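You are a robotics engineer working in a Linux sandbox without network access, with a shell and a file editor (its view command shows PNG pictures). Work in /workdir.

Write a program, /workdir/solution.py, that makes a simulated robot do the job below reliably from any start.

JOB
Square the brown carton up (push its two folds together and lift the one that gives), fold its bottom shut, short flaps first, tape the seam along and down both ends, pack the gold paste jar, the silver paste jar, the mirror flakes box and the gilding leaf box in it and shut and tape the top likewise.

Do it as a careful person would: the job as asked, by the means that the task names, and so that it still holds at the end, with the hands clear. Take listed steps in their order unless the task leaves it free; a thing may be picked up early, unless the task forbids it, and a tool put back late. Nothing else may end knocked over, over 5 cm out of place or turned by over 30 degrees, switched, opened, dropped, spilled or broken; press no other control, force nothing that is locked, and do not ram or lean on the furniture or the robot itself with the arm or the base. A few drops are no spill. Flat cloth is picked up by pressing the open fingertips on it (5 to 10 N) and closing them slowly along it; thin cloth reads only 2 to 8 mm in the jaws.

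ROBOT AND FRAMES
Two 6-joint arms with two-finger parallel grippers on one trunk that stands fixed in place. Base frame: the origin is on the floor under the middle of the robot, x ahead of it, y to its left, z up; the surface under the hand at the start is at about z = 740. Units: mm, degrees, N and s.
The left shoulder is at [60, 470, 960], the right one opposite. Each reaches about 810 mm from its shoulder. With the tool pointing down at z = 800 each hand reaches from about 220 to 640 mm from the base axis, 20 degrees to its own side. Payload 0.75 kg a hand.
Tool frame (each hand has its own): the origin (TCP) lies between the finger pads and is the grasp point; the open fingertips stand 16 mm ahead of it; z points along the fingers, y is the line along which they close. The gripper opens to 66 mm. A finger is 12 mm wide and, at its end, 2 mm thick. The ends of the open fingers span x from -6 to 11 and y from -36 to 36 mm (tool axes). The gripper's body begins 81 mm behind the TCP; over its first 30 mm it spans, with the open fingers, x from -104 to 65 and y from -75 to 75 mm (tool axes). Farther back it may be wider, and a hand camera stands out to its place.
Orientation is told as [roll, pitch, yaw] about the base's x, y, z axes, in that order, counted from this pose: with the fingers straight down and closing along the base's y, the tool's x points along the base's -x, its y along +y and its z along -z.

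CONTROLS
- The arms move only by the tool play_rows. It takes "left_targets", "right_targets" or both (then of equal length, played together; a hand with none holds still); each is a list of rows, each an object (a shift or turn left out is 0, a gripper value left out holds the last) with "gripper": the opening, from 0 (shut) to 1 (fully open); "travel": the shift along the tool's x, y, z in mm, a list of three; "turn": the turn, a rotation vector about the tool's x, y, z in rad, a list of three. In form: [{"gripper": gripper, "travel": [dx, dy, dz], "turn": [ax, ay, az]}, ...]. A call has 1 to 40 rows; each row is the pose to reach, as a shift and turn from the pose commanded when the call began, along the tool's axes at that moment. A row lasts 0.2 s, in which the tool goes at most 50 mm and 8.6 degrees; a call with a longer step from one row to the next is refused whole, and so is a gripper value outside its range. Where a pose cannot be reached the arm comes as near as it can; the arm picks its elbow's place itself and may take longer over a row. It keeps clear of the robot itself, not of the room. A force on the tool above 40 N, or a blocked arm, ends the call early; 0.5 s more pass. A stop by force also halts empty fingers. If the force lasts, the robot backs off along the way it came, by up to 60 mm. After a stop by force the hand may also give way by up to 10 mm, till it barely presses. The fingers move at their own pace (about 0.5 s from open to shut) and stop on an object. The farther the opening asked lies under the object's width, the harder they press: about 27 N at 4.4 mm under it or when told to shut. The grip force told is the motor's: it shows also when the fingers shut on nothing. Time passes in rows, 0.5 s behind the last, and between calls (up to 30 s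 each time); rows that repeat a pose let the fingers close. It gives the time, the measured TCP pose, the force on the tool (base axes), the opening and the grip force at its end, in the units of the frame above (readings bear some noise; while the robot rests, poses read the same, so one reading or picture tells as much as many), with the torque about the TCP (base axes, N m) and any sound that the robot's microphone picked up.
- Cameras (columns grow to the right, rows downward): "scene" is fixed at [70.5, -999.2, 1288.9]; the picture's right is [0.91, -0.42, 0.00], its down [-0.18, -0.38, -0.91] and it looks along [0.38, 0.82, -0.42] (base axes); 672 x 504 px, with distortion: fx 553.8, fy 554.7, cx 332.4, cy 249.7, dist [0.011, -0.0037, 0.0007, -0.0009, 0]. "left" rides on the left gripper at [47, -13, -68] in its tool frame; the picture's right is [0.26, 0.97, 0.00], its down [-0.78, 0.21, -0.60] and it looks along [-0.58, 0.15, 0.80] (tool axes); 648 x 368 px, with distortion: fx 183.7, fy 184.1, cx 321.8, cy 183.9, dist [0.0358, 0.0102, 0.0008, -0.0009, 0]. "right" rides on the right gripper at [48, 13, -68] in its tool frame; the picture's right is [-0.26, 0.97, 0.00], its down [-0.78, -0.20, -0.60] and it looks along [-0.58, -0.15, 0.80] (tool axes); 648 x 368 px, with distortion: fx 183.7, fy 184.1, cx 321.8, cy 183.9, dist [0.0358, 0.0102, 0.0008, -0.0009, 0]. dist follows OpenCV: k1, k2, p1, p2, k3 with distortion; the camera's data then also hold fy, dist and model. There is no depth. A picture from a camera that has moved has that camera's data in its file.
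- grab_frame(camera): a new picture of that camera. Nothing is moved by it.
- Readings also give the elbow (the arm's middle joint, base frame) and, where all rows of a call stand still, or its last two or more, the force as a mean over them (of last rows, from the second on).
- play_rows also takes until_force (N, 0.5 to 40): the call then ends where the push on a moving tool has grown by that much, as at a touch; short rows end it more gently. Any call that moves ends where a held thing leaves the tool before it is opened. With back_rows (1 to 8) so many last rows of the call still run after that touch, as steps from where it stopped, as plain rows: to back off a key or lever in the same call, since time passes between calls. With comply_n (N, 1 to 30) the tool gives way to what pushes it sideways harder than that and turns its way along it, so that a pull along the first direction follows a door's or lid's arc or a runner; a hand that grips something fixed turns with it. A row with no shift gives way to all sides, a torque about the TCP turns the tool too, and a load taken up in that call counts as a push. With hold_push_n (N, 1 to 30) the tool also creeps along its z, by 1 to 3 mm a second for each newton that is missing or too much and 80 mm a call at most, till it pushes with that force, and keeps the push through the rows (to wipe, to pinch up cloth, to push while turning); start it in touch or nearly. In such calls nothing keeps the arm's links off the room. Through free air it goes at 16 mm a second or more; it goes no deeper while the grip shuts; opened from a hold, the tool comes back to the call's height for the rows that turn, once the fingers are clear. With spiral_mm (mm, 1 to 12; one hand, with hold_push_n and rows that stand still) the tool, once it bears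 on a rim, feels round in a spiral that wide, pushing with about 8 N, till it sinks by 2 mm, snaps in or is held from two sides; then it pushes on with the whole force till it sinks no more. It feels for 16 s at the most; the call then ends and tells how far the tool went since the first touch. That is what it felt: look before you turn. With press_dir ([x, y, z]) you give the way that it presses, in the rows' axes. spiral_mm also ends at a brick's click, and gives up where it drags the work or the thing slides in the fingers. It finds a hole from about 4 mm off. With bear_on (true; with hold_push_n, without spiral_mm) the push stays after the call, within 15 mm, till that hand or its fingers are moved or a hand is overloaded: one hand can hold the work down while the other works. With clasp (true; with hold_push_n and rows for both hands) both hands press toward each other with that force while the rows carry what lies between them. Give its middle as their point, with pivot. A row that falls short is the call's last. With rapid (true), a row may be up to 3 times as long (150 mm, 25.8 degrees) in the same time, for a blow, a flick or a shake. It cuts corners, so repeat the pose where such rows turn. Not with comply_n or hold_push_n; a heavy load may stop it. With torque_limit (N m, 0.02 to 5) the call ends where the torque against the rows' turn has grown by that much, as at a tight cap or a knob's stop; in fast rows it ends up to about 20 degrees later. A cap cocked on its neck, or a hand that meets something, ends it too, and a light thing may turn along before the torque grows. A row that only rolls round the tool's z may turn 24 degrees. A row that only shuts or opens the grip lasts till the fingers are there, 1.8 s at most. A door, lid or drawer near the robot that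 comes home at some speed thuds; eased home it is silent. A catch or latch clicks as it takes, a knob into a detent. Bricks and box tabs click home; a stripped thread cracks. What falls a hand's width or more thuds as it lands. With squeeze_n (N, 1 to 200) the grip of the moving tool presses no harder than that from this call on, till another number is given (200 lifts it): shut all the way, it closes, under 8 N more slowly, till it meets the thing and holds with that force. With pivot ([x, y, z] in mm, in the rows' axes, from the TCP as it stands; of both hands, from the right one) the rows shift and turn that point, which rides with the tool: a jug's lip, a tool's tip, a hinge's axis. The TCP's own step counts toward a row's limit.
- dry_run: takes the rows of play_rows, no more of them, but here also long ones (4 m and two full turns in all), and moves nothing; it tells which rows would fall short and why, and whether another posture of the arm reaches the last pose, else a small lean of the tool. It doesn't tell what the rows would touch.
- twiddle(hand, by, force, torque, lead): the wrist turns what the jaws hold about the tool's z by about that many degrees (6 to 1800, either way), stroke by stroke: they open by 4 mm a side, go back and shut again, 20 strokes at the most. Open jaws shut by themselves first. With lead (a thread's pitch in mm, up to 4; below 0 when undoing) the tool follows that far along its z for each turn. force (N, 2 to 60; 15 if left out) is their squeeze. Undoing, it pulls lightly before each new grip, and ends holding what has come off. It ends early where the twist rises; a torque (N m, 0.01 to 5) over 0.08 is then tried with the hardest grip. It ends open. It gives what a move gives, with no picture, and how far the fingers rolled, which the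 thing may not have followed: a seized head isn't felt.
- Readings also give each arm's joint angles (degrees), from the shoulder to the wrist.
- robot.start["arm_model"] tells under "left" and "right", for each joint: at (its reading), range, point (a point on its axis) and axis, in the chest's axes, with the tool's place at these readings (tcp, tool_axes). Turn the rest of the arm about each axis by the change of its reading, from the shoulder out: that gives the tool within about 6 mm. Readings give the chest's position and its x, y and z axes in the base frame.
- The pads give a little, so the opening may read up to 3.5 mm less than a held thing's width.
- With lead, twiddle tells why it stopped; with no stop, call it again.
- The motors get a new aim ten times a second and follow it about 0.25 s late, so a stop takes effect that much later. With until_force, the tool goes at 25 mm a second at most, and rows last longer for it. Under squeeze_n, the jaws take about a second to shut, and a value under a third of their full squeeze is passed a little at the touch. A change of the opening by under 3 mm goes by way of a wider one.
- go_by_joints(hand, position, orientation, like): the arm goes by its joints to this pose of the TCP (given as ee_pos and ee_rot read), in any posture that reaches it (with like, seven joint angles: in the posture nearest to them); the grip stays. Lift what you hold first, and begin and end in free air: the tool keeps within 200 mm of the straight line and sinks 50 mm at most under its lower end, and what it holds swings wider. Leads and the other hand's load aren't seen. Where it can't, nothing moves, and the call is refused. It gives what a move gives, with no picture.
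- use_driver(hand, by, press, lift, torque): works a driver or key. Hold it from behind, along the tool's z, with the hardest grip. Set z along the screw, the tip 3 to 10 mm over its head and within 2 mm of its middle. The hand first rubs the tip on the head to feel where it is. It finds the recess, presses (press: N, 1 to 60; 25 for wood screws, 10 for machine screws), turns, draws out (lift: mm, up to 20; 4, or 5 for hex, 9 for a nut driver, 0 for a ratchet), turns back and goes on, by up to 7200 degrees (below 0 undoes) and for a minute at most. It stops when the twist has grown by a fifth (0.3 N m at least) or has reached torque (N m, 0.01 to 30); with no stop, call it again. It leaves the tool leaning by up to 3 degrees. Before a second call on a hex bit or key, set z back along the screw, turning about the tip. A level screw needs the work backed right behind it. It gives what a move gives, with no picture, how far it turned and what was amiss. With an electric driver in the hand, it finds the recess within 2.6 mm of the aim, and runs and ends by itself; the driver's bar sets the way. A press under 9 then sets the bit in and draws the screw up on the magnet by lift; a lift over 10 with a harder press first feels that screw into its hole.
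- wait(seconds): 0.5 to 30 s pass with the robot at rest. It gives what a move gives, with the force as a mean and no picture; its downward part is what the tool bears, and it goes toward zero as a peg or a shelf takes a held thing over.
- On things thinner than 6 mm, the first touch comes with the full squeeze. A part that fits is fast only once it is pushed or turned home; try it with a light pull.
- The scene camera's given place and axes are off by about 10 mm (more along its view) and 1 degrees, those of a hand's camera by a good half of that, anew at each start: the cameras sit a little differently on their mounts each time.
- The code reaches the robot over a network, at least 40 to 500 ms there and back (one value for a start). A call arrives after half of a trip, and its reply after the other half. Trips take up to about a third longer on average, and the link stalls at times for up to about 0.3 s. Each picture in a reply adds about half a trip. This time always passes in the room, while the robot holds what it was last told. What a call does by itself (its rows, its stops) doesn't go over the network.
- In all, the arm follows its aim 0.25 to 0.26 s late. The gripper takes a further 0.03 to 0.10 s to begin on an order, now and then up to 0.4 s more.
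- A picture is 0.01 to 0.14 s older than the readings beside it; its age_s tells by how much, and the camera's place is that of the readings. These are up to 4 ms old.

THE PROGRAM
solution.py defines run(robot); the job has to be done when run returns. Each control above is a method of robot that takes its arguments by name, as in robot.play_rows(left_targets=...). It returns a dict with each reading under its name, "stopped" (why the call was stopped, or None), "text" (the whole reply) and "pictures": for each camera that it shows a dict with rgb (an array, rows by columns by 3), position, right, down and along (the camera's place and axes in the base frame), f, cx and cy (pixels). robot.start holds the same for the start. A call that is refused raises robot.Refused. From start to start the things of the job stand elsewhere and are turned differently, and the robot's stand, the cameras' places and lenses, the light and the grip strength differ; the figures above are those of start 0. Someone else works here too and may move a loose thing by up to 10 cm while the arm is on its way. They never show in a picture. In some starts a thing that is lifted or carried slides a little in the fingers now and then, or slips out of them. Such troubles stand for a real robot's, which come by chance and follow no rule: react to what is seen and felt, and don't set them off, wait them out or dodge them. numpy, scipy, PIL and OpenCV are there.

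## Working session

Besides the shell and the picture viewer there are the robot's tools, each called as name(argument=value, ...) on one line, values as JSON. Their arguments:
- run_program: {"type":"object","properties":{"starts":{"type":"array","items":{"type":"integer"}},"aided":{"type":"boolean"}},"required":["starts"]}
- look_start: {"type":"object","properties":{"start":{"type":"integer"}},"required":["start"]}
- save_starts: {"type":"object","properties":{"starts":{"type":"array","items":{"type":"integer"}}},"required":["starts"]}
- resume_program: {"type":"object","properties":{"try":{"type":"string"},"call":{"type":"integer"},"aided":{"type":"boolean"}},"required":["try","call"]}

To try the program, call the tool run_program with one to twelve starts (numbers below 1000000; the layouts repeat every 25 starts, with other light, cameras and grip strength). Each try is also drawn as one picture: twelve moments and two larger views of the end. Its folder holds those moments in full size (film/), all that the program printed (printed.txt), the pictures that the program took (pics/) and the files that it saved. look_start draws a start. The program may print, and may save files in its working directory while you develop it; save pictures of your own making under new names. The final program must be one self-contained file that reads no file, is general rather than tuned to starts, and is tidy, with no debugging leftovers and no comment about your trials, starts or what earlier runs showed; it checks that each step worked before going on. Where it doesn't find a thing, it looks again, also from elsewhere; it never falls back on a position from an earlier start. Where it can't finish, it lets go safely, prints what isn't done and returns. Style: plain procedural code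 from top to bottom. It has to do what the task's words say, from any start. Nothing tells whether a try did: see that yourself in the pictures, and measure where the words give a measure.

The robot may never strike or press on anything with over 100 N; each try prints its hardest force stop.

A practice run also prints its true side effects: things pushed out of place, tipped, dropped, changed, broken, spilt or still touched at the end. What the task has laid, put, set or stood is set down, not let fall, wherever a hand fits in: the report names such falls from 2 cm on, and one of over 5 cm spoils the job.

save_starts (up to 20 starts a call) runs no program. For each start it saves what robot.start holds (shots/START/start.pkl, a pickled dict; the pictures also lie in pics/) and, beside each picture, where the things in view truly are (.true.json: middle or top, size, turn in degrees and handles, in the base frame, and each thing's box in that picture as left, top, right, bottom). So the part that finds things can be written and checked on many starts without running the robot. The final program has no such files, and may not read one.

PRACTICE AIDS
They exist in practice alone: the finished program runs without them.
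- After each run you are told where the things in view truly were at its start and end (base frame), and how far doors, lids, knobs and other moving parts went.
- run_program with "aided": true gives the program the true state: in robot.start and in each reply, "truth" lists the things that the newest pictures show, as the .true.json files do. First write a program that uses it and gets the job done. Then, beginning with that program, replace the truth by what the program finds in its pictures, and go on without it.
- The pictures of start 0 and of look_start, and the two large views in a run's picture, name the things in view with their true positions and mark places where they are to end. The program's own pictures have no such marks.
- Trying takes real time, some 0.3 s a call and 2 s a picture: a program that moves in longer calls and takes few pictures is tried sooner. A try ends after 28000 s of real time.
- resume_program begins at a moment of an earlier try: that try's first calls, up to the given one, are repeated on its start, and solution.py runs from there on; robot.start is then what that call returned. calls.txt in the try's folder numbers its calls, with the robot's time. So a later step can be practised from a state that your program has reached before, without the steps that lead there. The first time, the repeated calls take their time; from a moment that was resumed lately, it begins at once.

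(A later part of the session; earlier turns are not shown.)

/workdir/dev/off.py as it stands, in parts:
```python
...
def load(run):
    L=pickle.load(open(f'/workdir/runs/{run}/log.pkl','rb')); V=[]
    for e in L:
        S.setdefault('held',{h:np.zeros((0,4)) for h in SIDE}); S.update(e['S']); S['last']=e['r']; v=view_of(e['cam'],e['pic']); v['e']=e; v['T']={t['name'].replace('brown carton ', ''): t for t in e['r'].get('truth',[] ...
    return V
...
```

```bash
cd /workdir/dev; cat see.py dbg2.py; cat o.sh tr.sh h.py
```

```text
def ramp(x, a, b):
    return np.clip((x - a) / (b - a), 0, 1)


def likeness(view, name):
    """For each pixel, how much its colour is that of the named thing. A thing's name with "+" also takes its glare."""
    if "table" not in view:
        r, g, b = np.moveaxis(cv2.GaussianBlur(view["rgb"].astype(np.float32), (0, 0), 0.7), -1, 0)
        light = r + g + b + 30
        warm, green, burnt = (r - b) / light, (g - (r + b) / 2) / light, ramp(np.maximum(r, b), 240, 250)
        table = ramp(-warm, 0.02, 0.06) * np.maximum(ramp(np.abs(green), 0.035, 0.018), burnt)
        around = lambda a: cv2.blur(a * table, (61, 61)) / (cv2.blur(table, (61, 61)) + 0.01)
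        paler = ramp(warm / np.minimum(around(warm), -0.02), 0.8, 0.55) * ramp(light / (around(light) + 1), 0.75, 0.95)
        view.update({"table": np.maximum(table, burnt * ramp(warm, 0.02, 0)),
                     "carton": ramp(warm, 0.01, 0.08) * ramp(green, -0.03, -0.012) * np.maximum(ramp(green - 0.08 * warm, 0.035, 0.02), burnt),
                     "handle": ramp(warm, 0.08, 0.2) * ramp(-green, 0.04, 0.09),
                     "roll": ramp(warm, 0.1, 0.24),
                     "gold paste jar": ramp(warm, 0.02, 0.1) * ramp(green - 0.08 * warm, 0.012, 0.028),
                     "silver paste jar": paler * ramp(warm, 0.06, 0.03) * ramp(np.abs(green), 0.022, 0.012),
                     "mirror flakes box": ramp(-warm, 0.02, 0.06) * ramp(green - 0.02 * burnt, 0.012, 0.03),
                     "gilding leaf box": ramp(-green, 0.02, 0.045) * ramp(warm, 0.1, 0.05), "glare": paler})
    if name not in view:
        view[name] = np.maximum(view[name[:-1]], view["glare"] * (1 - view["carton"] * ("gold" not in name)))
    return view[name]


def lookup(image, pixels):
    h, w = image.shape[:2]
    return image[np.clip(pixels[..., 1] + 0.5, 0, h - 1).astype(int), np.clip(pixels[..., 0] + 0.5, 0, w - 1).astype(int)]


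def cone(eye, points):
    """The corners on a convex part's outline as seen from the eye, and the inward normals of the planes through them."""
    d = points - eye
    c = d @ frame(unit(d).mean(0), vec(0.6, 0.7, 0.3))
    ring = cv2.convexHull((c[:, :2] / np.maximum(c[:, 2:], 1)).astype(np.float32), returnPoints=False)[:, 0]
    return ring, unit(np.cross(d[ring], d[np.roll(ring, -1)]))


def in_sight(view, points, margin=0.04):
    """Which points are in the picture and not behind fingers or arms."""
    cam = camera(view)
    d = unit(points - cam[0])
    seen = in_picture(view, project(view, points, cam)) & (d @ cam[1][:, 2] > 0.3)
    if view["name"] in SIDE:
        p, R = pose_at(view["name"], view["q"] + S["offset"][view["name"]])
        finger = np.array([(x, view["width"] / 2 + y, z) for xs, ys, z in (((-2, 9), (0, 2), 16), ((-28, 28), (3, 28), -45),
                                                                           ((-28, 0), (3, 28), -70)) for x in xs for y in ys])
        for side in -1, 1:
            seen &= (d @ cone(cam[0], p + (finger * (1, side, 1)) @ R.T)[1].T < -margin).any(-1)
    if "balls" not in view:
        balls = [arm_balls(h, q + S["offset"][h], opening) for h, (q, opening) in view["arms"].items()]
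        view["balls"] = [np.concatenate(b) for b in zip(*balls)]
    centres, radii = view["balls"][0] - cam[0], view["balls"][1] + 4
    ahead = np.clip(d @ centres.T, 0, np.linalg.norm(points - cam[0], axis=-1, keepdims=True))
    return seen & ((centres**2).sum(1) - 2 * ahead * (d @ centres.T) + ahead**2 > radii**2).all(-1)


def outline(view, parts):
    """Points on the parts' visible outline: their weights on the parts' corners, outward normals in the picture, and names."""
    cam, points = camera(view), np.vstack([p for _, p in parts])
    cones = [cone(cam[0], p) for _, p in parts]
    firsts = np.cumsum([0] + [len(p) for _, p in parts])
    rows = []
    for k, (ring, normals) in enumerate(cones):
        i, j = firsts[k] + ring, firsts[k] + np.roll(ring, -1)
        run = np.r_[0, np.cumsum(np.linalg.norm(unit(points[i] - cam[0]) - unit(points[j] - cam[0]), axis=1))]
        step = max(4 / view["f"], run[-1] / 40)
        at = np.interp(np.arange(step / 2, run[-1], step), run, np.arange(len(run)))
        e = at.astype(int)
        rows.append(np.c_[i[e], j[e], at - e, -normals[e], 0 * e + k])
    rows = np.vstack(rows)
    (i, j), t, out, owner = rows[:, :2].T.astype(int), rows[:, 2], rows[:, 3:6], rows[:, 6].astype(int)
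    weights = np.eye(len(points))[i] * (1 - t[:, None]) + np.eye(len(points))[j] * t[:, None]
    spots, names = weights @ points, np.array([n for n, _ in parts])[owner]
    keep, far = in_sight(view, spots), np.linalg.norm(spots - cam[0], axis=1)
    for (name, part), (_, normals) in zip(parts, cones):
        matters = (names == name) | (np.linalg.norm(part.mean(0) - cam[0]) < far)
        for px in 0.3, 2, 4:
            keep &= ~(matters & ((unit(spots - cam[0]) + out * px / view["f"]) @ normals.T > 0).all(1))
    here = project(view, spots, cam)
    normal = unit((project(view, spots + 0.2 * unit(points[j] - points[i]), cam) - here)[:, ::-1] * (1, -1))
    keep &= names != "other"
    return weights[keep], normal[keep], names[keep]


def linearise(shape, x, views):
    """For each view: the outline's pixels, how they change with x, their normals and names."""
    lines = [outline(view, shape(x)) for view in views]
    pixels = []
    for dx in np.vstack([np.eye(len(x)) * 0.05, 0 * x]):
        points = np.vstack([p for _, p in shape(x + dx)])
        pixels.append([project(view, line[0] @ points) for view, line in zip(views, lines)])
    return [(p[-1], np.stack([(q - p[-1]) / 0.05 for q in p[:-1]], -1)) + line[1:] for p, line in zip(zip(*pixels), lines)]


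def likeness_at(view, names, pixels):
    values = np.zeros(pixels.shape[:-1], np.float32)
    for name in set(names):
        values[names == name] = lookup(likeness(view, name), pixels[names == name])
    return values


def search(shape, x0, sigma, views, rounds=7, tries=400):
    """Coarse fit: draw values round x0 and home in on those that put the things' colours inside the outline only."""
    random, x, spread = np.random.default_rng(0), x0, np.diag(sigma**2.0)
    for k in range(rounds):
        dx = random.multivariate_normal(0 * x0, spread, tries)
        score = -(((x + dx - x0) / sigma)**2).sum(1) / 2
        for view, (pixels, J, normals, names) in zip(views, linearise(shape, x, views)):
            moved = pixels[:, None] + np.swapaxes(J @ dx.T, 1, 2)
            for px in (4, 10) if k < rounds / 2 else (2, 5):
                score += (likeness_at(view, names, moved - px * normals[:, None])
                          * (1 - likeness_at(view, names, moved + px * normals[:, None]))).sum(0)
        best = dx[np.argsort(-score)[:tries // 14]]
        x, spread = x + best.mean(0), 0.75 * np.cov(best.T) + 0.25 * spread
    return x


def edge_offsets(view, pixels, normals, names, reach):
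    """How far along its normal each outline point is from the edge in the picture, and whether one was found."""
    s = np.arange(-reach - 4, reach + 4.1, 0.5)
    line = pixels[:, None] + s[:, None] * normals[:, None]
    like = likeness_at(view, names, line)
    step = correlate1d(like, np.r_[[1] * 6, 0, 0, 0, [-1] * 6] / 6, axis=1, mode="nearest")
    across = normals[:, None, ::-1] * (1, -1)
    colour = sum(cv2.remap(view["rgb"].astype(np.float32), (line + t * across).astype(np.float32), None, cv2.INTER_LINEAR) for t in (-1, 0, 1))
    slope = np.linalg.norm(gaussian_filter1d(colour / 3, 1.2, axis=1, order=1), axis=2)
    slope_peak = (slope >= np.roll(slope, 1, 1)) & (slope >= np.roll(slope, -1, 1)) & (np.abs(s) <= reach)
    k = np.clip((slope_peak * np.sqrt(slope) * np.maximum(step, 0)**2 * np.exp(-(s / reach)**2)).argmax(1), 1, len(s) - 2)
    n = np.arange(len(k))
    a, b, c = slope[n, k - 1], slope[n, k], slope[n, k + 1]
    return s[k] + 0.25 * np.clip((c - a) / (2 * b - a - c + 1e-6), -1, 1), slope_peak[n, k] & (step[n, k] > 0.35)


def refine(shape, x, x0, sigma, views, reaches=(6, 3, 2.5)):
    """Fine fit to the edges in the pictures. Gives the values, and the share of the first thing's outline that was found;
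    an edge is only missed where the table is behind it."""
    for reach in reaches:
        rows = []
        for view, (pixels, J, normals, names) in zip(views, linearise(shape, x, views)):
            if len(pixels):
                due = lookup(S["room"], cell_of(on_level(view, pixels, TABLE))) * (rays(view, pixels)[:, 2] < 0) > 10
                rows.append((np.einsum("ij,ijk->ik", normals, J), *edge_offsets(view, pixels, normals, names, reach), due, names))
        if not rows:
            return x, 0.0
        A, miss, found, due, names = map(np.concatenate, zip(*rows))
        dx = 0 * x
        for scale in np.geomspace(reach / 2, 0.5, 6):
            w = found / (1 + ((miss - A @ dx) / scale)**2)
            dx = np.linalg.solve((A.T * w) @ A + np.diag(sigma**-2.0), (A.T * w) @ miss + (x0 - x) / sigma**2)
        x = x + dx
    own = names == shape(x)[0][0]
    good = own & found & (np.abs(miss - A @ dx) < 1.5)
    return x, good.sum() / ((good | own & due).sum() + 3)


def fit(shape, x0, sigma, views, rounds=4):
    return refine(shape, search(shape, x0, sigma, views, rounds, 50 * rounds), x0, 2 * sigma, views, (5, 3, 2.5))


ARM_SIGMA = vec(1, 1, 1, 3, 3, 3, 6, 6, 6, 0.7, 0.7, 0.7, 5, 5, 5, 1, 1, 1)


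def set_arm(hand, x):
    R = rot(x[15:18], 1)
    S["offset"][hand], S["mount"][hand], S["base"][hand] = x[:6], x[6:12], (shoulder(hand) - R @ shoulder(hand) + x[12:15], R)


def carton_parts(boxes):
    return [("carton", corners(box)) for box in boxes]


def flat_boxes(at):
    return panels(lying(*at, 2.2), 2.2)


CELL = 5
GRID = np.stack(np.meshgrid(np.arange(150, 851.0, CELL), np.arange(-850, 501.0, CELL), [0], indexing="ij"), -1)[:, :, 0]


def cell_of(points):
    return (points[..., 1::-1] - GRID[0, 0, 1::-1]) / CELL


def plan_view(views, name, z, cells=GRID):
    """The likeness on a level over the table, averaged over the views that see each cell; near, steep views count most."""
    total, count, points = 0, 0.02, cells + (TABLE + z) * Z
    for view in views:
        d = camera(view)[0] - points
        weight = in_sight(view, points) * np.maximum(unit(d)[..., 2], 0)**3
        total, count = total + weight * lookup(likeness(view, name), project(view, points)), count + weight
    return (total / count).astype(np.float32)


def matches(terms, yaws, bias=0, count=1):
    """The places and turns at which the stamps (functions of x and y) add up highest over their maps."""
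    span = np.arange(-62, 63) * CELL
    x, y = np.meshgrid(span, span, indexing="ij")
    scores, found = [], []
    for yaw in yaws:
        c, s = cs(yaw)
        kernels = [(m, stamp(c * x + s * y, c * y - s * x).astype(np.float32)) for m, stamp in terms]
        scores.append(bias + sum(cv2.filter2D(m, -1, k / k.sum(), borderType=cv2.BORDER_CONSTANT) for m, k in kernels))
    score, turn = np.max(scores, 0), np.argmax(scores, 0)
    for _ in range(count):
        cell = np.unravel_index(score.argmax(), score.shape)
        found.append(vec(*GRID[cell][:2], yaws[turn[cell]]))
        score[np.linalg.norm(GRID - GRID[cell], axis=-1) < 50] = -99
    return found


def oblong(x0, y0, a, b, rim=0):
    """A stamp: a rectangle, or the rim round it."""
    def inside(x, y):
        out = np.maximum(np.abs(x - x0) - a, np.abs(y - y0) - b)
        return (out > 5) & (out < 5 + rim) if rim else out < 0
    return inside


def spot_flat(views):
    brown, blue = plan_view(views, "carton", 8), plan_view(views, "table", 0)
    return matches([(brown - blue, oblong(70, 0, 170, 116)), (blue, oblong(70, 0, 170, 116, 35))], range(-180, 0, 6))[0]


def right_way_round(flat, views):
    """The flat's outline is the same after a half turn; the dark slots between its upper flaps are not."""
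    ways = [flat, np.r_[flat[:2] + 140 * vec(*cs(flat[2])), wrap(flat[2] + 180)]]
    dark = [0, 0]
    for k, (x, y, yaw) in enumerate(ways):
        points = vec(x, y, TABLE + 10) + np.array([[(u, v, 0) for u in range(28, 53)] for v in (-100, -80, -60, 60, 80, 100)]) @ rot(Z, yaw).T
        for view in views:
            red = lookup(view["rgb"], project(view, points))[..., 0] + 9.0
            dark[k] += (in_sight(view, points).all(1) * (1 - red.min(1) / np.median(red, 1))).sum()
    return ways[int(np.argmax(dark))]


def fit_item(name, at, views):
    """An item's place and turn from a guess, and the share of its outline that bears this out."""
    others = [("other", item_points(n, a)) for n, a in S["items"].items() if n != name]
    shape = lambda x: [(name + "+", item_points(name, x, "silver" in name))] + others
    return fit(shape, at, vec(12, 12, 14), views)


def spot_item(name, views):
    a, b, high = ITEMS[name] / (2, 2, 1)
    own = plan_view(views, name, high if "silver" in name else 0.6 * high)
    taken = S["carton"] + [item_box(n, at) for n, at in S["items"].items() if n != name]
    bias = -1.0 * ((S["room"] < 15) | (plan_gap(GRID, taken) < 15))
    blue = plan_view(views, "table", high)
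    terms = [(2 * np.sqrt(own) - blue, oblong(0, 0, a - 4, b - 4)), (2 * blue - own, oblong(0, 0, a, b, 20))]
    guesses = matches(terms, range(0, 180, 15 if "box" in name else 180), bias, 1 if "box" in name else 4)
    if "box" in name:
        guesses = [guesses[0] + (0, 0, turn) for turn in (0, 45, 90, 135)]
    return max((fit_item(name, at, views) for at in guesses), key=lambda f: f[1] + np.sqrt(lookup(cv2.blur(own, (7, 7)), cell_of(f[0])) + 1e-6))


def fit_gun(at, views):
    return fit(lambda x: gun_parts(gun_on_table(x)), at, vec(10, 10, 4), views)


def spot_gun(views):
    red = plan_view(views, "handle", 35)
    terms = [(2 * red, oblong(-88, -17, 65, 11)), (red, oblong(36, 8, 25, 25)), (plan_view(views, "roll", 35), oblong(36, 8, 45, 45))]
    return fit_gun(matches(terms, range(-180, 180, 8), -1.0 * (S["room"] < 50))[0], views)


def map_table(views):
    """For each cell, how far it is inside the table's edge."""
    blue = cv2.morphologyEx(np.uint8(plan_view(views, "table", 0) > 0.6), cv2.MORPH_OPEN, np.ones((3, 3)))
    _, labels, stats, _ = cv2.connectedComponentsWithStats(blue * np.uint8(GRID[..., 0] > 185))
    cells = np.argwhere((stats[labels, 4] > 500) & (labels > 0))[:, ::-1].astype(np.int32)
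    return CELL * cv2.distanceTransform(cv2.fillConvexPoly(0 * blue, cv2.convexHull(cells), 1), cv2.DIST_L2, 5)


def map_clutter(views, known):
    """For each cell, how far it is from whatever else stands on the table."""
    other = (plan_view(views, "table", 0) < 0.12) & (S["room"] > 15) & (plan_gap(GRID, known) > 15)
    return CELL * cv2.distanceTransform(1 - cv2.morphologyEx(np.uint8(other), cv2.MORPH_OPEN, np.ones((6, 6))), cv2.DIST_L2, 5)


def calibrate(views):
    """Find how the arms and cameras truly sit, and where the flat carton lies, from its outline in all views."""
    flat, S["room"] = spot_flat(views), map_table(views)
    arms = []
    for hand in SIDE:
        def one(x):
            set_arm(hand, x)
            return carton_parts(flat_boxes(x[18:]))
        own, x0, sigma = [v for v in views if v["name"] == hand], np.r_[np.zeros(18), flat], np.r_[ARM_SIGMA, 25, 25, 6]
        arms.append(refine(one, search(one, x0, sigma, own, 9), x0, sigma, own, (10, 6, 4))[0])

    def both(x):
        set_arm("left", x[:18])
        set_arm("right", x[18:36])
        return carton_parts(flat_boxes(x[36:]))
    x, sigma, near = np.r_[arms[0][:18], arms[1]], np.r_[ARM_SIGMA, ARM_SIGMA, 99, 99, 99], [v for v in views if v["name"] in SIDE]
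    for reaches in (12, 6, 3), (5, 3, 2.5):
        x[36:] = right_way_round(x[36:], near)
        x, share = refine(both, x, np.r_[np.zeros(36), x[36:]], sigma, near, reaches)

    def scene(seat):
        S["mount"]["scene"] = seat
        return carton_parts(flat_boxes(x[36:]))
    fit(scene, np.zeros(6), vec(8, 8, 8, 0.8, 0.8, 0.8), [v for v in views if v["name"] == "scene"], 7)
    return x[36:], share


import pickle, time, sys, traceback, copy
np.set_printoptions(precision=1, suppress=True, linewidth=250)
OUT=open('out.txt','w'); TR=open('trace.txt','w'); NC=[0]; STATES={}; TRUE={}; FITS=open('fits.pkl','wb')
I=lambda v:'['+' '.join('%d'%round(x) for x in v)+']'
def P(*a): print(*a,file=OUT,flush=True); print('>>',*a,file=TR,flush=True)
def state(): return copy.deepcopy({k:v for k,v in S.items() if k not in('robot','last')})
def where(): return '>'.join(f'{f.name}:{f.lineno}' for f in traceback.extract_stack() if f.name in TOP)
TOP='survey take_item put_aside slide_flat raise_fold stand_up shut_flaps crease_short fold_short raise_long hold_short_and_fold_long take_gun put_gun_back tape_seam turn_over splay pack get_clear find_carton find bring_back lay_tape'.split()
def gauge(p,yaw=0):
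    g=S.get('gauge',(0*Z,np.eye(3))); return np.r_[g[0]+g[1]@vec(*p),yaw+turn_of(g[1])[2]]
def cpose(T):
    a=None
    for n,f in(('left wall',0),('right wall',0),('back wall',1)):
        if n in T: a=180-T[n]['now'] if f else T[n]['now']
    if a is None: return
    c,s=cs(a); A=[];B=[]
    mid={'left':vec(-100-1.7*s,0,1.7*c),'right':vec(100+1.7*s,0,-1.7*c),'front':vec(-70*c,0,-70*s-1.7),'back':vec(70*c,0,70*s+1.7)}
    for w,m in mid.items():
        n='brown carton' if w=='front' else w+' wall'
        if n in T: A.append(m);B.append(T[n]['centre'])
        for e,k in(('top',1),('bottom',-1)):
            n=f'{w} {e} flap'
            if n in T: A.append(m+Y*k*(45.5 if w in('front','back') else 41.6)); B.append(T[n]['pivot'])
    if len(A)<4: return
    A=np.array(A);B=np.array(B); R=Rot.align_vectors(B-B.mean(0),A-A.mean(0))[0].as_matrix()
    return B.mean(0)-R@A.mean(0),R,a
def ctrue():
    c=cpose(TRUE)
    if not c: return np.zeros(6)
    p,R,a=c; lie=abs(R[2,2])>.7
    g=gauge(p-lie*70*cs(a)[0]*R[:,0],np.degrees(np.arctan2(R[1,0],R[0,0])))
    return vec(g[0],g[1],g[3] if lie else wrap(g[3],180),a if lie or R[2,1]>0 else 180-a,p[2]-740,np.degrees(np.arccos(min(1,abs(R[2,2 if lie else 1])))))
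def tstr():
    T=TRUE; s='C'+I(ctrue())
    for e in('bottom','top'): s+=' '+e[0].upper()+':'+','.join(f"{T[f'{w} {e} flap']['now']:.0f}" if f'{w} {e} flap' in T else '' for w in('left','right','front','back'))
    return s
def true_at(n):
    t=TRUE.get(n); return gauge(t['centre'],t['yaw'])[[0,1,3]] if t else np.full(3,9999)
def gstr():
    t=TRUE.get('red tape gun')
    if t is None: return ''
    G0=compose(tool('right'),S['gun in hand']); c=gauge(t['centre'])[:3]; hd=gauge(t['handles'][0])[:3]
    def res(x):
        R=rot(x,1)@G0[1]; hz=np.abs(R[2])@vec(*t['size'])
        return np.r_[c+R@vec(-93,-17,0)-hd,1.5*(np.degrees(np.arccos(R[2,2]))-t['tilt']),hz-np.ptp(t['foot_top_z']),.02*x]
    G=c,rot(least_squares(res,np.zeros(3)).x,1)@G0[1]; d=compose(inverse(G0),G); o,F=rim()
    return f" gun{I(d[0]+d[1]@GUN_GRIP-GUN_GRIP)}{I(turn_of(d[1]))} roller{I((G[0]+G[1]@ROLLER-o-BOARD*Z)@F)}"
def istr():
    o,F=rim(ctrue()); return ' '.join(f"{n[:3]}{I((gauge(TRUE[n]['centre'])[:3]-o)@F)}t{TRUE[n]['tilt']}" for n in ITEMS if n in TRUE and n not in S['items'])
class Spy:
    def __init__(s,r): s.r=r; s.start=r.start; s.Refused=r.Refused
    def __getattr__(s,n):
        def f(**k):
            x=getattr(s.r,n)(**k); NC[0]+=1
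            if n!='grab_frame': TRUE.clear()
            TRUE.update({t['name'].replace('brown carton ', ''): t for t in x.get('truth',[])})
            if x.get('stopped'): P(f'#{NC[0]} STOPPED',where(),x['stopped'][:160])
            if x.get('heard') and x['heard'] not in('rip',): P(f'#{NC[0]} heard',where(),x['heard'])
            if n=='grab_frame': cv2.imwrite(f"s{NC[0]:03d}_{k['camera']}.jpg",x['pictures'][k['camera']]['rgb'][...,::-1])
            elif len(S['aim'])==2:
                S['last']=x; t=f"#{NC[0]} {x['time_s']:.0f}s {where()} "
                for h in SIDE:
                    if h+'_targets' in k or n=='wait': t+=f"{h[0].upper()}{I(tool(h)[0])}e{I(tool(h)[0]-aim(h)[0])}F{I(x[h+'_contact_force'])}w{width(h):.0f} q{true_joints(h)[2]:.0f} "
                    if np.abs(true_joints(h)-S['aim'][h]).max()>12: P(f'#{NC[0]} JOINTS',where(),h,I(true_joints(h)),I(S['aim'][h]))
                print(t+tstr()+(gstr() if S['holds']['right']=='gun' else '')+' '+(istr() if 'pack' in t or 'take_item' in t or 'aside' in t else ''),x.get('heard') or '',file=TR,flush=True)
            return x
        return f
def spy(name,after):
    f=globals()[name]
    def g(*a,**k):
        r=f(*a,**k); after(r,*a,**k); return r
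    globals()[name]=g
SAVED={}
def dump(kind,args,views,r,true):
    for v in views:
        if 'id' not in v: v['id']=len(SAVED); SAVED[v['id']]=1; pickle.dump(('view',{k:x for k,x in v.items() if k=='rgb' or not(isinstance(x,np.ndarray) and x.size>999) and k!='balls'}),FITS)
    st=state()
    for k in('room','clutter'):
        if k in st: st[k]=np.uint8(np.minimum(st[k],255))
    pickle.dump((kind,dict(args=args,views=[v['id'] for v in views],S=st,r=r,true=true,where=where(),n=NC[0],T=dict(TRUE))),FITS); FITS.flush()
def after_cal(r,views):
    t=ctrue(); R=rot(Z,r[0][2]-t[2])
    if t.any(): S['gauge']=(vec(*r[0][:2],0)-R@vec(*t[:2],0),R)
    P('calibrated',r[0]-t[:3],round(r[1],2)); dump('cal',(),views,r,t)
def after_carton(r,x,views,wide=1):
    t=ctrue(); P(f"  #{NC[0]} fit {where()} w{wide} {I(r[0])} sh{r[1]:.2f} err{r[0][:4]-t[:4] if t.any() else ''} {tstr()[tstr().index('B:'):] if len(x)>4 else ''}"); dump('carton',(x,wide),views,r,t)
def after_item(r,name,at,views):
    if 'spot_item' in [f.name for f in traceback.extract_stack()]: return
    e=r[0]-true_at(name); e[2]=wrap(e[2],180)*('box' in name); P(f"  #{NC[0]} {name[:3]} {where()} {I(r[0])} moved{I(r[0]-at)} sh{r[1]:.2f} err{I(e)}"); dump('item',(name,at),views,r,true_at(name))
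def after_gun(r,at,views): P(f"  #{NC[0]} gun {I(r[0])} moved{I(r[0]-at)} sh{r[1]:.2f} err{r[0]-true_at('red tape gun')}"); dump('gun',(at,),views,r,true_at('red tape gun'))
spy('calibrate',after_cal); spy('fit_carton',after_carton); spy('fit_item',after_item); spy('fit_gun',after_gun); spy('spot_item',lambda r,n,v:after_item(r,n,r[0],v))
class Halt(BaseException): pass
def traced(k,name,f):
    def g():
        STATES[NC[0]]=(k,state()); pickle.dump(STATES,open('states.pkl','wb')); P(f"== #{NC[0]} {S['last']['time_s']:.0f}s {name} {tstr()}",istr() if k>7 else '')
        if k>LAST: raise Halt
        try: f()
        except Exception as e:
            P('TROUBLE',repr(e),[(f.name,f.lineno) for f in traceback.extract_tb(e.__traceback__)][1:7])
            if not RETRY: raise Halt
            raise
    return name,g
STEPS=[traced(k,*s) for k,s in enumerate(STEPS)]
run0=run
def run(robot):
    global STEPS,resync,begin
    t=time.time()
    if RESUME:
        k,st=pickle.load(open(f'/workdir/runs/{RESUME[0]}/states.pkl','rb'))[RESUME[1]]; STEPS=STEPS[k:]; NC[0]=RESUME[1]; r0=resync; n=[0]
        def begin(r): S.update(st,robot=r,last=r.start)
        def resync(h):
            n[0]+=1
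            if n[0]>2: r0(h)
    if 'experiment' in globals(): STEPS=[traced(0,'exp',experiment),traced(999,'end',None)]
    try: run0(Spy(robot))
    except Halt: print('halt')
    except Exception: P(traceback.format_exc()); print('EXC')
    P('END',tstr(),istr() if len(S.get('at',()))>4 else '',"real",round(time.time()-t),"calls",NC[0],'sim',S['last']['time_s'])
#!/bin/bash
# o.sh run [grep pattern]
for d in /workdir/runs/$1*/; do echo "--- $(basename $d)"; grep -E "${2:-.}" $d/out.txt | cut -c1-${W:-200}; done
#!/bin/bash
# tr.sh run_glob from to [sed-removal letter B/T/BT]
f=$(ls -d /workdir/runs/$1/)trace.txt
awk -v a=$2 -v b=$3 '{ if (match($0,/#[0-9]+/)) n=substr($0,RSTART+1,RLENGTH-1)+0; if (n>=a && n<=b) print }' $f | sed -E "s/ [${4:-X}]:[^ ]*//g; s/>find_carton:[0-9]+/>fc/" | cut -c1-${W:-210}
import pickle,sys,glob
for f in 'arm cam room see go items flat box main'.split(): exec(compile(open(f'/workdir/dev/{f}.py').read(),f+'.py','exec'))
np.set_printoptions(precision=1, suppress=True, linewidth=200)
class R0: start={}
begin(R0)
def fits(run):
    V={};out=[]
    with open(glob.glob(f'/workdir/runs/{run}/fits.pkl')[0],'rb') as f:
        while 1:
            try: k,d=pickle.load(f)
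            except EOFError: break
            if k=='view': V[d['id']]=d
            else: d['kind']=k; d['views']=[V[i] for i in d['views']]; out.append(d)
    return out
def states(run): return pickle.load(open(glob.glob(f'/workdir/runs/{run}/states.pkl')[0],'rb'))
```

```bash
cd /workdir; W=260 dev/tr.sh 047_start55 146 215 T | grep -v "^>>   #" | sed -E 's/tape_seam/ts/' | head -70
```

```text
>> == #146 230s tape the bottom C[384 -37 -12 90 116 0] B:89,89,51,52 
#147 238s ts:1519>take_gun:1465 R[380 -563 817]e[0 1 -1]F[1 1 3]w53 q149 C[384 -37 -12 90 116 0] B:89,89,51,52  
#149 239s ts:1519>take_gun:1472 R[379 -561 802]e[-2 1 -1]F[1 0 3]w53 q149 C[384 -37 -12 90 116 0] B:89,89,51,52  
#150 241s ts:1519>take_gun:1474 R[380 -562 764]e[0 0 -1]F[-3 1 5]w53 q148 C[384 -37 -12 90 116 0] B:89,89,51,52  
#151 242s ts:1519>take_gun:1476 R[381 -562 756]e[0 0 1]F[-10 1 15]w53 q148 C[384 -37 -12 90 116 0] B:89,89,51,52  
#152 243s ts:1519>take_gun:1478 R[381 -562 756]e[0 0 1]F[-3 0 2]w53 q148 C[384 -37 -12 90 116 0] B:89,89,51,52  
#153 244s ts:1519>take_gun:1478 R[381 -562 756]e[1 0 1]F[-5 2 7]w22 q148 C[384 -37 -12 90 116 0] B:89,89,51,52  
#154 246s ts:1519>take_gun:1485 R[379 -561 803]e[-1 1 -2]F[4 -3 -10]w22 q149 C[384 -37 -12 90 116 0] B:89,89,51,52 gun[-4 1 -3][1 -1 -1] roller[310 -491 -117]  
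>> #155 JOINTS ts:1520 right [-21 -27 110 22 64 122] [31 22 68 30 57 -61]
#155 255s ts:1520 L[348 -31 1009]e[0 0 2]F[-2 8 0]w66 q70 R[384 -528 1137]e[-129 -418 58]F[-5 1 -9]w22 q110 C[384 -37 -12 90 116 0] B:89,89,51,52 gun[-3 2 -2][-1 -1 0] roller[283 -375 221]  
>> #156 JOINTS ts:1520 right [22 9 74 28 63 -28] [31 22 68 30 57 -61]
#156 263s ts:1520 L[348 -32 1009]e[0 -1 2]F[-1 4 0]w66 q70 R[506 -212 1141]e[-7 -102 62]F[-8 -4 -9]w22 q74 C[384 -37 -12 90 116 0] B:89,89,51,52 gun[-1 2 -2][22 3 0] roller[104 -107 34]  
#157 266s ts:1520 L[347 -32 1009]e[0 -1 1]F[0 4 0]w66 q70 R[513 -111 1078]e[0 -1 -2]F[0 1 0]w22 q68 C[384 -37 -12 90 116 0] B:89,89,51,52 gun[-1 1 0][0 -1 0] roller[143 -64 -41]  
#161 268s ts:1522 L[348 -32 1007]e[0 -1 -1]F[4 -11 0]w66 q70 C[384 -37 -12 90 116 0] B:89,89,51,52 gun[-1 1 0][0 -1 0] roller[143 -64 -42]  
#162 271s ts:1523 L[347 -32 928]e[-1 -1 4]F[0 -3 9]w66 q79 C[383 -38 -12 90 116 0] B:89,89,78,73 gun[-1 1 1][-2 -1 0] roller[143 -64 -44]  
#163 272s ts:1524 L[346 -31 922]e[-2 -1 0]F[0 -3 11]w66 q79 C[383 -38 -12 90 116 0] B:89,89,86,85 gun[-1 1 0][0 -1 0] roller[143 -63 -44]  
#164 274s ts:1525 R[508 -47 1065]e[0 1 -2]F[-9 -7 -8]w22 q58 C[383 -38 -12 90 116 0] B:90,90,87,86 gun[-1 1 0][0 -1 0] roller[126 -3 -53]  
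#165 275s ts:1526 R[510 -48 1065]e[1 0 -2]F[3 2 -4]w22 q58 C[383 -38 -12 90 116 0] B:90,90,88,86 gun[-1 1 0][0 -1 0] roller[129 -3 -53]  
#166 276s ts:1526 R[510 -48 1064]e[1 0 -3]F[10 7 -2]w22 q58 C[383 -38 -12 90 116 0] B:90,90,88,87 gun[0 2 1][-3 -1 0] roller[131 -6 -54]  
#167 277s ts:1526 R[508 -48 1068]e[0 0 1]F[10 8 -4]w22 q58 C[383 -38 -12 90 116 0] B:90,90,88,87 gun[-1 1 0][0 -1 0] roller[129 -4 -50]  
#168 280s ts:1528 R[474 -39 1070]e[-2 2 2]F[14 8 -2]w22 q67 C[381 -37 -12 88 116 0] B:90,90,89,88 gun[0 1 1][-1 -1 4] roller[112 -2 -48]  
#169 282s ts:1529 R[472 -38 1097]e[-3 3 2]F[-6 -8 -8]w22 q62 C[380 -37 -12 88 116 0] B:90,90,89,89 gun[1 1 0][0 -1 4] roller[111 1 -22]  
#170 283s ts:1528 R[472 -38 1096]e[-4 3 2]F[5 2 -4]w22 q61 C[380 -37 -12 88 116 0] B:90,90,90,89 gun[0 1 0][-2 0 4] roller[111 1 -22]  
#171 286s ts:1528 R[465 -37 1077]e[-4 3 9]F[14 8 0]w22 q68 C[380 -37 -12 88 116 0] B:90,90,90,90 gun[1 1 0][1 0 6] roller[112 3 -42]  
>> #172 heard ts:1529 rip, rip
#172 288s ts:1529 R[463 -35 1102]e[-7 4 8]F[-5 -9 -9]w22 q63 C[379 -37 -12 87 116 0] B:90,90,90,90 gun[1 1 0][-1 0 6] roller[111 4 -16]  rip, rip
#173 289s ts:1534 R[462 -35 1102]e[-7 4 8]F[2 -2 -7]w22 q63 C[379 -37 -12 87 116 0] B:90,90,90,90 gun[1 1 0][-1 0 6] roller[111 4 -16]  
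#174 291s ts:1534 R[462 -33 1120]e[-7 6 4]F[-6 -9 -8]w22 q57 C[379 -37 -11 87 116 0] B:90,90,90,90 gun[0 1 0][0 0 6] roller[106 6 3]  
#175 292s ts:1535 R[462 -33 1120]e[-8 6 4]F[-2 -3 -7]w22 q57 C[379 -37 -11 87 116 0] B:90,90,90,90 gun[0 1 0][0 0 6] roller[106 6 3]  
#176 295s ts:1535 R[489 -43 1128]e[-1 1 -1]F[-11 -8 -10]w22 q48 C[379 -37 -12 87 116 0] B:90,90,90,90 gun[1 1 0][1 1 2] roller[116 4 8]  
#177 296s ts:1536 R[490 -43 1128]e[0 1 -1]F[6 4 0]w22 q48 C[379 -37 -11 87 116 0] B:90,90,90,90 gun[1 1 0][-1 0 3] roller[118 0 8]  
#178 298s ts:1536 R[483 -42 1120]e[4 0 -11]F[11 9 0]w22 q50 C[379 -37 -12 87 116 0] B:90,90,90,90 gun[1 1 0][0 1 2] roller[108 -3 0]  
#179 298s ts:1537 R[483 -42 1118]e[4 -1 -14]F[-1 -1 -7]w22 q51 C[379 -37 -11 87 116 0] B:90,90,90,90 gun[1 1 0][0 1 2] roller[110 -2 -2]  
>> #180 heard ts:1537 rip, rip
#180 302s ts:1537 R[405 -28 1129]e[2 -2 0]F[9 8 6]w22 q68 C[379 -37 -12 87 116 0] B:90,90,90,90 gun[2 1 0][-2 1 6] roller[48 -1 10]  rip, rip
#181 304s ts:1538 L[347 -31 961]e[-1 -1 -2]F[0 0 -4]w66 q76 C[379 -37 -12 87 116 0] B:90,90,90,90 gun[2 1 0][-2 1 6] roller[48 -1 10]  
#182 310s ts:1540 L[394 31 955]e[0 2 -1]F[-5 6 2]w0 q98 C[379 -37 -11 87 116 0] B:90,90,90,90 gun[2 2 0][-1 1 6] roller[47 -2 10]  
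#183 313s ts:1541 L[394 30 916]e[-1 2 -3]F[0 0 11]w0 q100 C[379 -37 -11 87 116 0] B:90,90,90,90 gun[2 2 0][-1 0 5] roller[45 -2 10]  
>> #184 heard ts:1542 rip, rip, rip, rip
#184 318s ts:1542 R[281 -3 1129]e[2 -2 0]F[5 9 6]w22 q82 C[379 -37 -11 87 116 0] B:90,90,90,90 gun[2 1 -1][-1 1 6] roller[-78 0 10]  rip, rip, rip, rip
#185 321s ts:1543 R[155 24 1077]e[1 -1 -2]F[1 0 2]w22 q96 C[379 -37 -11 87 116 0] B:90,90,90,90 gun[2 0 -1][-1 0 6] roller[-93 -4 10]  rip
#186 323s ts:1544 R[150 26 1078]e[0 0 0]F[1 2 -1]w22 q97 C[379 -37 -11 87 116 0] B:90,90,90,90 gun[3 -1 -1][0 0 0] roller[-86 1 20]  
#187 325s ts:1546 R[130 30 1076]e[1 0 1]F[2 -7 -6]w22 q96 C[379 -37 -11 87 116 0] B:90,90,90,90 gun[3 -1 -1][0 0 -1] roller[-114 0 10]  
#188 326s ts:1546 R[122 31 1060]e[1 -1 0]F[0 0 -1]w22 q97 C[379 -37 -11 87 116 0] B:90,90,90,90 gun[3 -1 0][0 0 -1] roller[-121 0 -4]  
#189 328s ts:1546 R[117 32 1048]e[-4 1 5]F[-2 -1 1]w22 q99 C[379 -37 -11 87 116 0] B:90,90,90,90 gun[2 -1 -1][0 -1 -2] roller[-121 -1 -10]  rip
#190 330s ts:1547 R[125 32 1044]e[-5 2 9]F[-6 1 4]w22 q100 C[390 -39 -10 87 116 0] B:90,90,90,90 gun[1 -1 0][1 -2 -3] roller[-111 0 -10]  
#191 331s ts:1548 R[126 32 1028]e[-4 2 15]F[-9 3 8]w22 q102 C[402 -40 -9 87 116 0] B:90,90,90,90 gun[1 -1 0][2 -3 1] roller[-98 -3 -12]  
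#192 333s ts:1550 R[147 27 1053]e[-4 2 17]F[-7 2 -1]w22 q101 C[402 -40 -9 87 116 0] B:90,90,90,90 gun[1 -1 0][2 -4 1] roller[-99 -5 -10]  
#193 334s ts:1550 R[167 22 1072]e[-4 1 21]F[-8 0 2]w22 q100 C[402 -40 -9 87 116 0] B:90,90,90,90 gun[1 -1 0][2 -4 1] roller[-99 -3 -8]  
#194 335s ts:1550 R[192 16 1090]e[-3 -1 26]F[-6 1 4]w22 q99 C[402 -40 -9 87 116 0] B:90,90,90,90 gun[1 -1 0][2 -5 0] roller[-99 -4 -7]  
#195 336s ts:1550 R[219 10 1104]e[-2 -1 31]F[-6 1 6]w22 q96 C[402 -40 -9 87 116 0] B:90,90,90,90 gun[0 0 0][2 -5 0] roller[-99 -3 -5]  
#196 338s ts:1550 R[247 4 1114]e[0 -2 36]F[-5 -2 10]w22 q94 C[402 -40 -9 87 116 0] B:90,90,90,90 gun[0 0 0][2 -6 0] roller[-98 -4 -3]  
>> TROUBLE Trouble("the tape wasn't cut") [('ts', 1554)]
#197 340s get_clear:1657 L[395 64 977]e[0 0 -3]F[4 -6 -4]w0 q102 C[403 -41 -9 87 116 0] B:90,90,90,90 gun[1 0 0][2 -6 0] roller[-97 -4 -3]  
#198 342s get_clear:1657 R[233 -18 1142]e[1 -1 1]F[1 1 -9]w22 q89 C[402 -41 -9 87 116 0] B:90,90,90,90 gun[2 0 0][0 1 0] roller[-110 -23 24]  
>> #199 heard get_clear:1660>put_gun_back:1490 snap
>> #199 JOINTS get_clear:1660>put_gun_back:1490 right [-13 -27 99 15 72 127] [-26 10 149 127 23 26]
#199 350s get_clear:1660>put_gun_back:1490 R[380 -502 1192]e[0 60 381]F[6 0 0]w22 q99 C[402 -41 -9 87 116 0] B:90,90,90,90 gun[0 1 -1][1 2 -1] roller[268 -337 262]  snap
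#200 356s get_clear:1660>put_gun_back:1490 R[380 -561 810]e[0 1 -1]F[1 -2 -1]w22 q149 C[402 -41 -9 87 116 0] B:90,90,90,90 gun[0 0 -1][-2 2 0] roller[315 -488 -115]  
#201 357s get_clear:1660>put_gun_back:1491 R[381 -562 791]e[1 0 1]F[-2 1 2]w22 q149 C[402 -41 -9 87 116 0] B:90,90,90,90 gun[0 1 -1][0 2 0] roller[316 -491 -134]  
#202 359s get_clear:1660>put_gun_back:1493 R[381 -562 758]e[1 0 2]F[-4 1 4]w22 q148 C[402 -41 -9 87 116 0] B:90,90,90,90 gun[-3 1 -1][1 -7 -1] roller[315 -491 -137]  
#203 360s get_clear:1660>put_gun_back:1495 R[382 -562 757]e[2 -1 2]F[-3 2 4]w53 q148 C[402 -41 -9 87 116 0] B:90,90,90,90  
#204 362s get_clear:1660>put_gun_back:1496 R[381 -562 817]e[0 0 0]F[4 -4 -6]w53 q149 C[402 -41 -9 87 116 0] B:90,90,90,90  
#205 369s find_carton:967 L[301 118 1081]e[1 0 0]F[0 -1 -4]w66 q97 R[289 -188 1083]e[1 -1 1]F[0 0 -3]w66 q111 C[402 -41 -9 87 116 0] B:90,90,90,90  
>> == #208 369s tape the bottom C[402 -41 -9 87 116 0] B:90,90,90,90 
#209 377s ts:1519>take_gun:1465 R[380 -561 818]e[-1 1 1]F[1 0 2]w53 q149 C[402 -41 -9 87 116 0] B:90,90,90,90  
#211 378s ts:1519>take_gun:1472 R[383 -563 804]e[-1 -1 1]F[-4 1 3]w53 q149 C[402 -41 -9 87 116 0] B:90,90,90,90  
#212 379s ts:1519>take_gun:1474 R[384 -563 767]e[0 -1 2]F[-3 3 5]w53 q148 C[402 -41 -9 87 116 0] B:90,90,90,90  
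#213 380s ts:1519>take_gun:1475 R[385 -564 765]e[1 -2 0]F[-2 0 3]w53 q148 C[402 -41 -9 87 116 0] B:90,90,90,90  
#214 381s ts:1519>take_gun:1475 R[384 -562 765]e[0 0 0]F[2 -2 -7]w53 q148 C[402 -41 -9 87 116 0] B:90,90,90,90  
```

```bash
cd /workdir; ls runs | tail -30; ls runs/047_start51 | head -20; ls runs/047_start51/film; ls dev; python3 - <<'E'
import json,glob
f=sorted(glob.glob('/workdir/shots/*/pics/*scene*.true.json'))[0]
d=json.load(open(f))
for t in (d if isinstance(d,list) else d.get('things',d)):
    if 'gun' in str(t) or 'tape' in str(t): print(t)
E
```

```text
038_start7
039_start7
040_start7
041_start7
042_start7
043_start28
043_start30
043_start33
043_start36
043_start39
043_start40
043_start42
043_start43
043_start44
043_start46
043_start47
043_start48
044_start50
044_start51
044_start53
044_start55
045_start50
045_start51
045_start55
045_start57
046_start55
047_start50
047_start51
047_start55
047_start57
calls.txt
film
film.png
fits.pkl
out.txt
pics
printed.txt
s004_left.jpg
s005_right.jpg
s007_left.jpg
s008_right.jpg
s010_left.jpg
s011_right.jpg
s013_left.jpg
s014_right.jpg
s016_left.jpg
s017_right.jpg
s019_left.jpg
s020_right.jpg
s022_left.jpg
00_0s.png
01_79s.png
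02_176s.png
03_279s.png
04_356s.png
05_509s.png
06_594s.png
07_747s.png
08_777s.png
09_896s.png
10_1033s.png
11_1055s.png
a1.py
a10.py
a11.py
a12.py
a13.py
a2.py
a3.py
a4.py
a5.py
a6.py
a7.py
a8.py
a9.py
arm.py
box.py
cam.py
crop.py
dbg.py
dbg2.py
e1.py
e10.py
e11.py
e12.py
e13.py
e14.py
e15.py
e16.py
e17.py
e18.py
e19.py
e2.py
e20.py
e21.py
e22.py
e23.py
e24.py
e25.py
e26.py
e27.py
e28.py
e29.py
e3.py
e30.py
e31.py
e32.py
e33.py
e4.py
e5.py
e6.py
e7.py
e8.py
e9.py
flat.py
go.py
h.py
hm.py
items.py
kin.py
lay.py
lib0.py
main.py
mk.sh
mk2.sh
mock.py
mock2.py
mont.py
o.sh
off.py
p1.py
p2.py
p3.py
p4.py
p5.py
p6.py
p7.py
p8.py
rd.py
room.py
see.py
t1.py
t2.py
t3.py
t4.py
t5.py
t6.py
tr.sh
vis0.py
vo.py
x1.py
```

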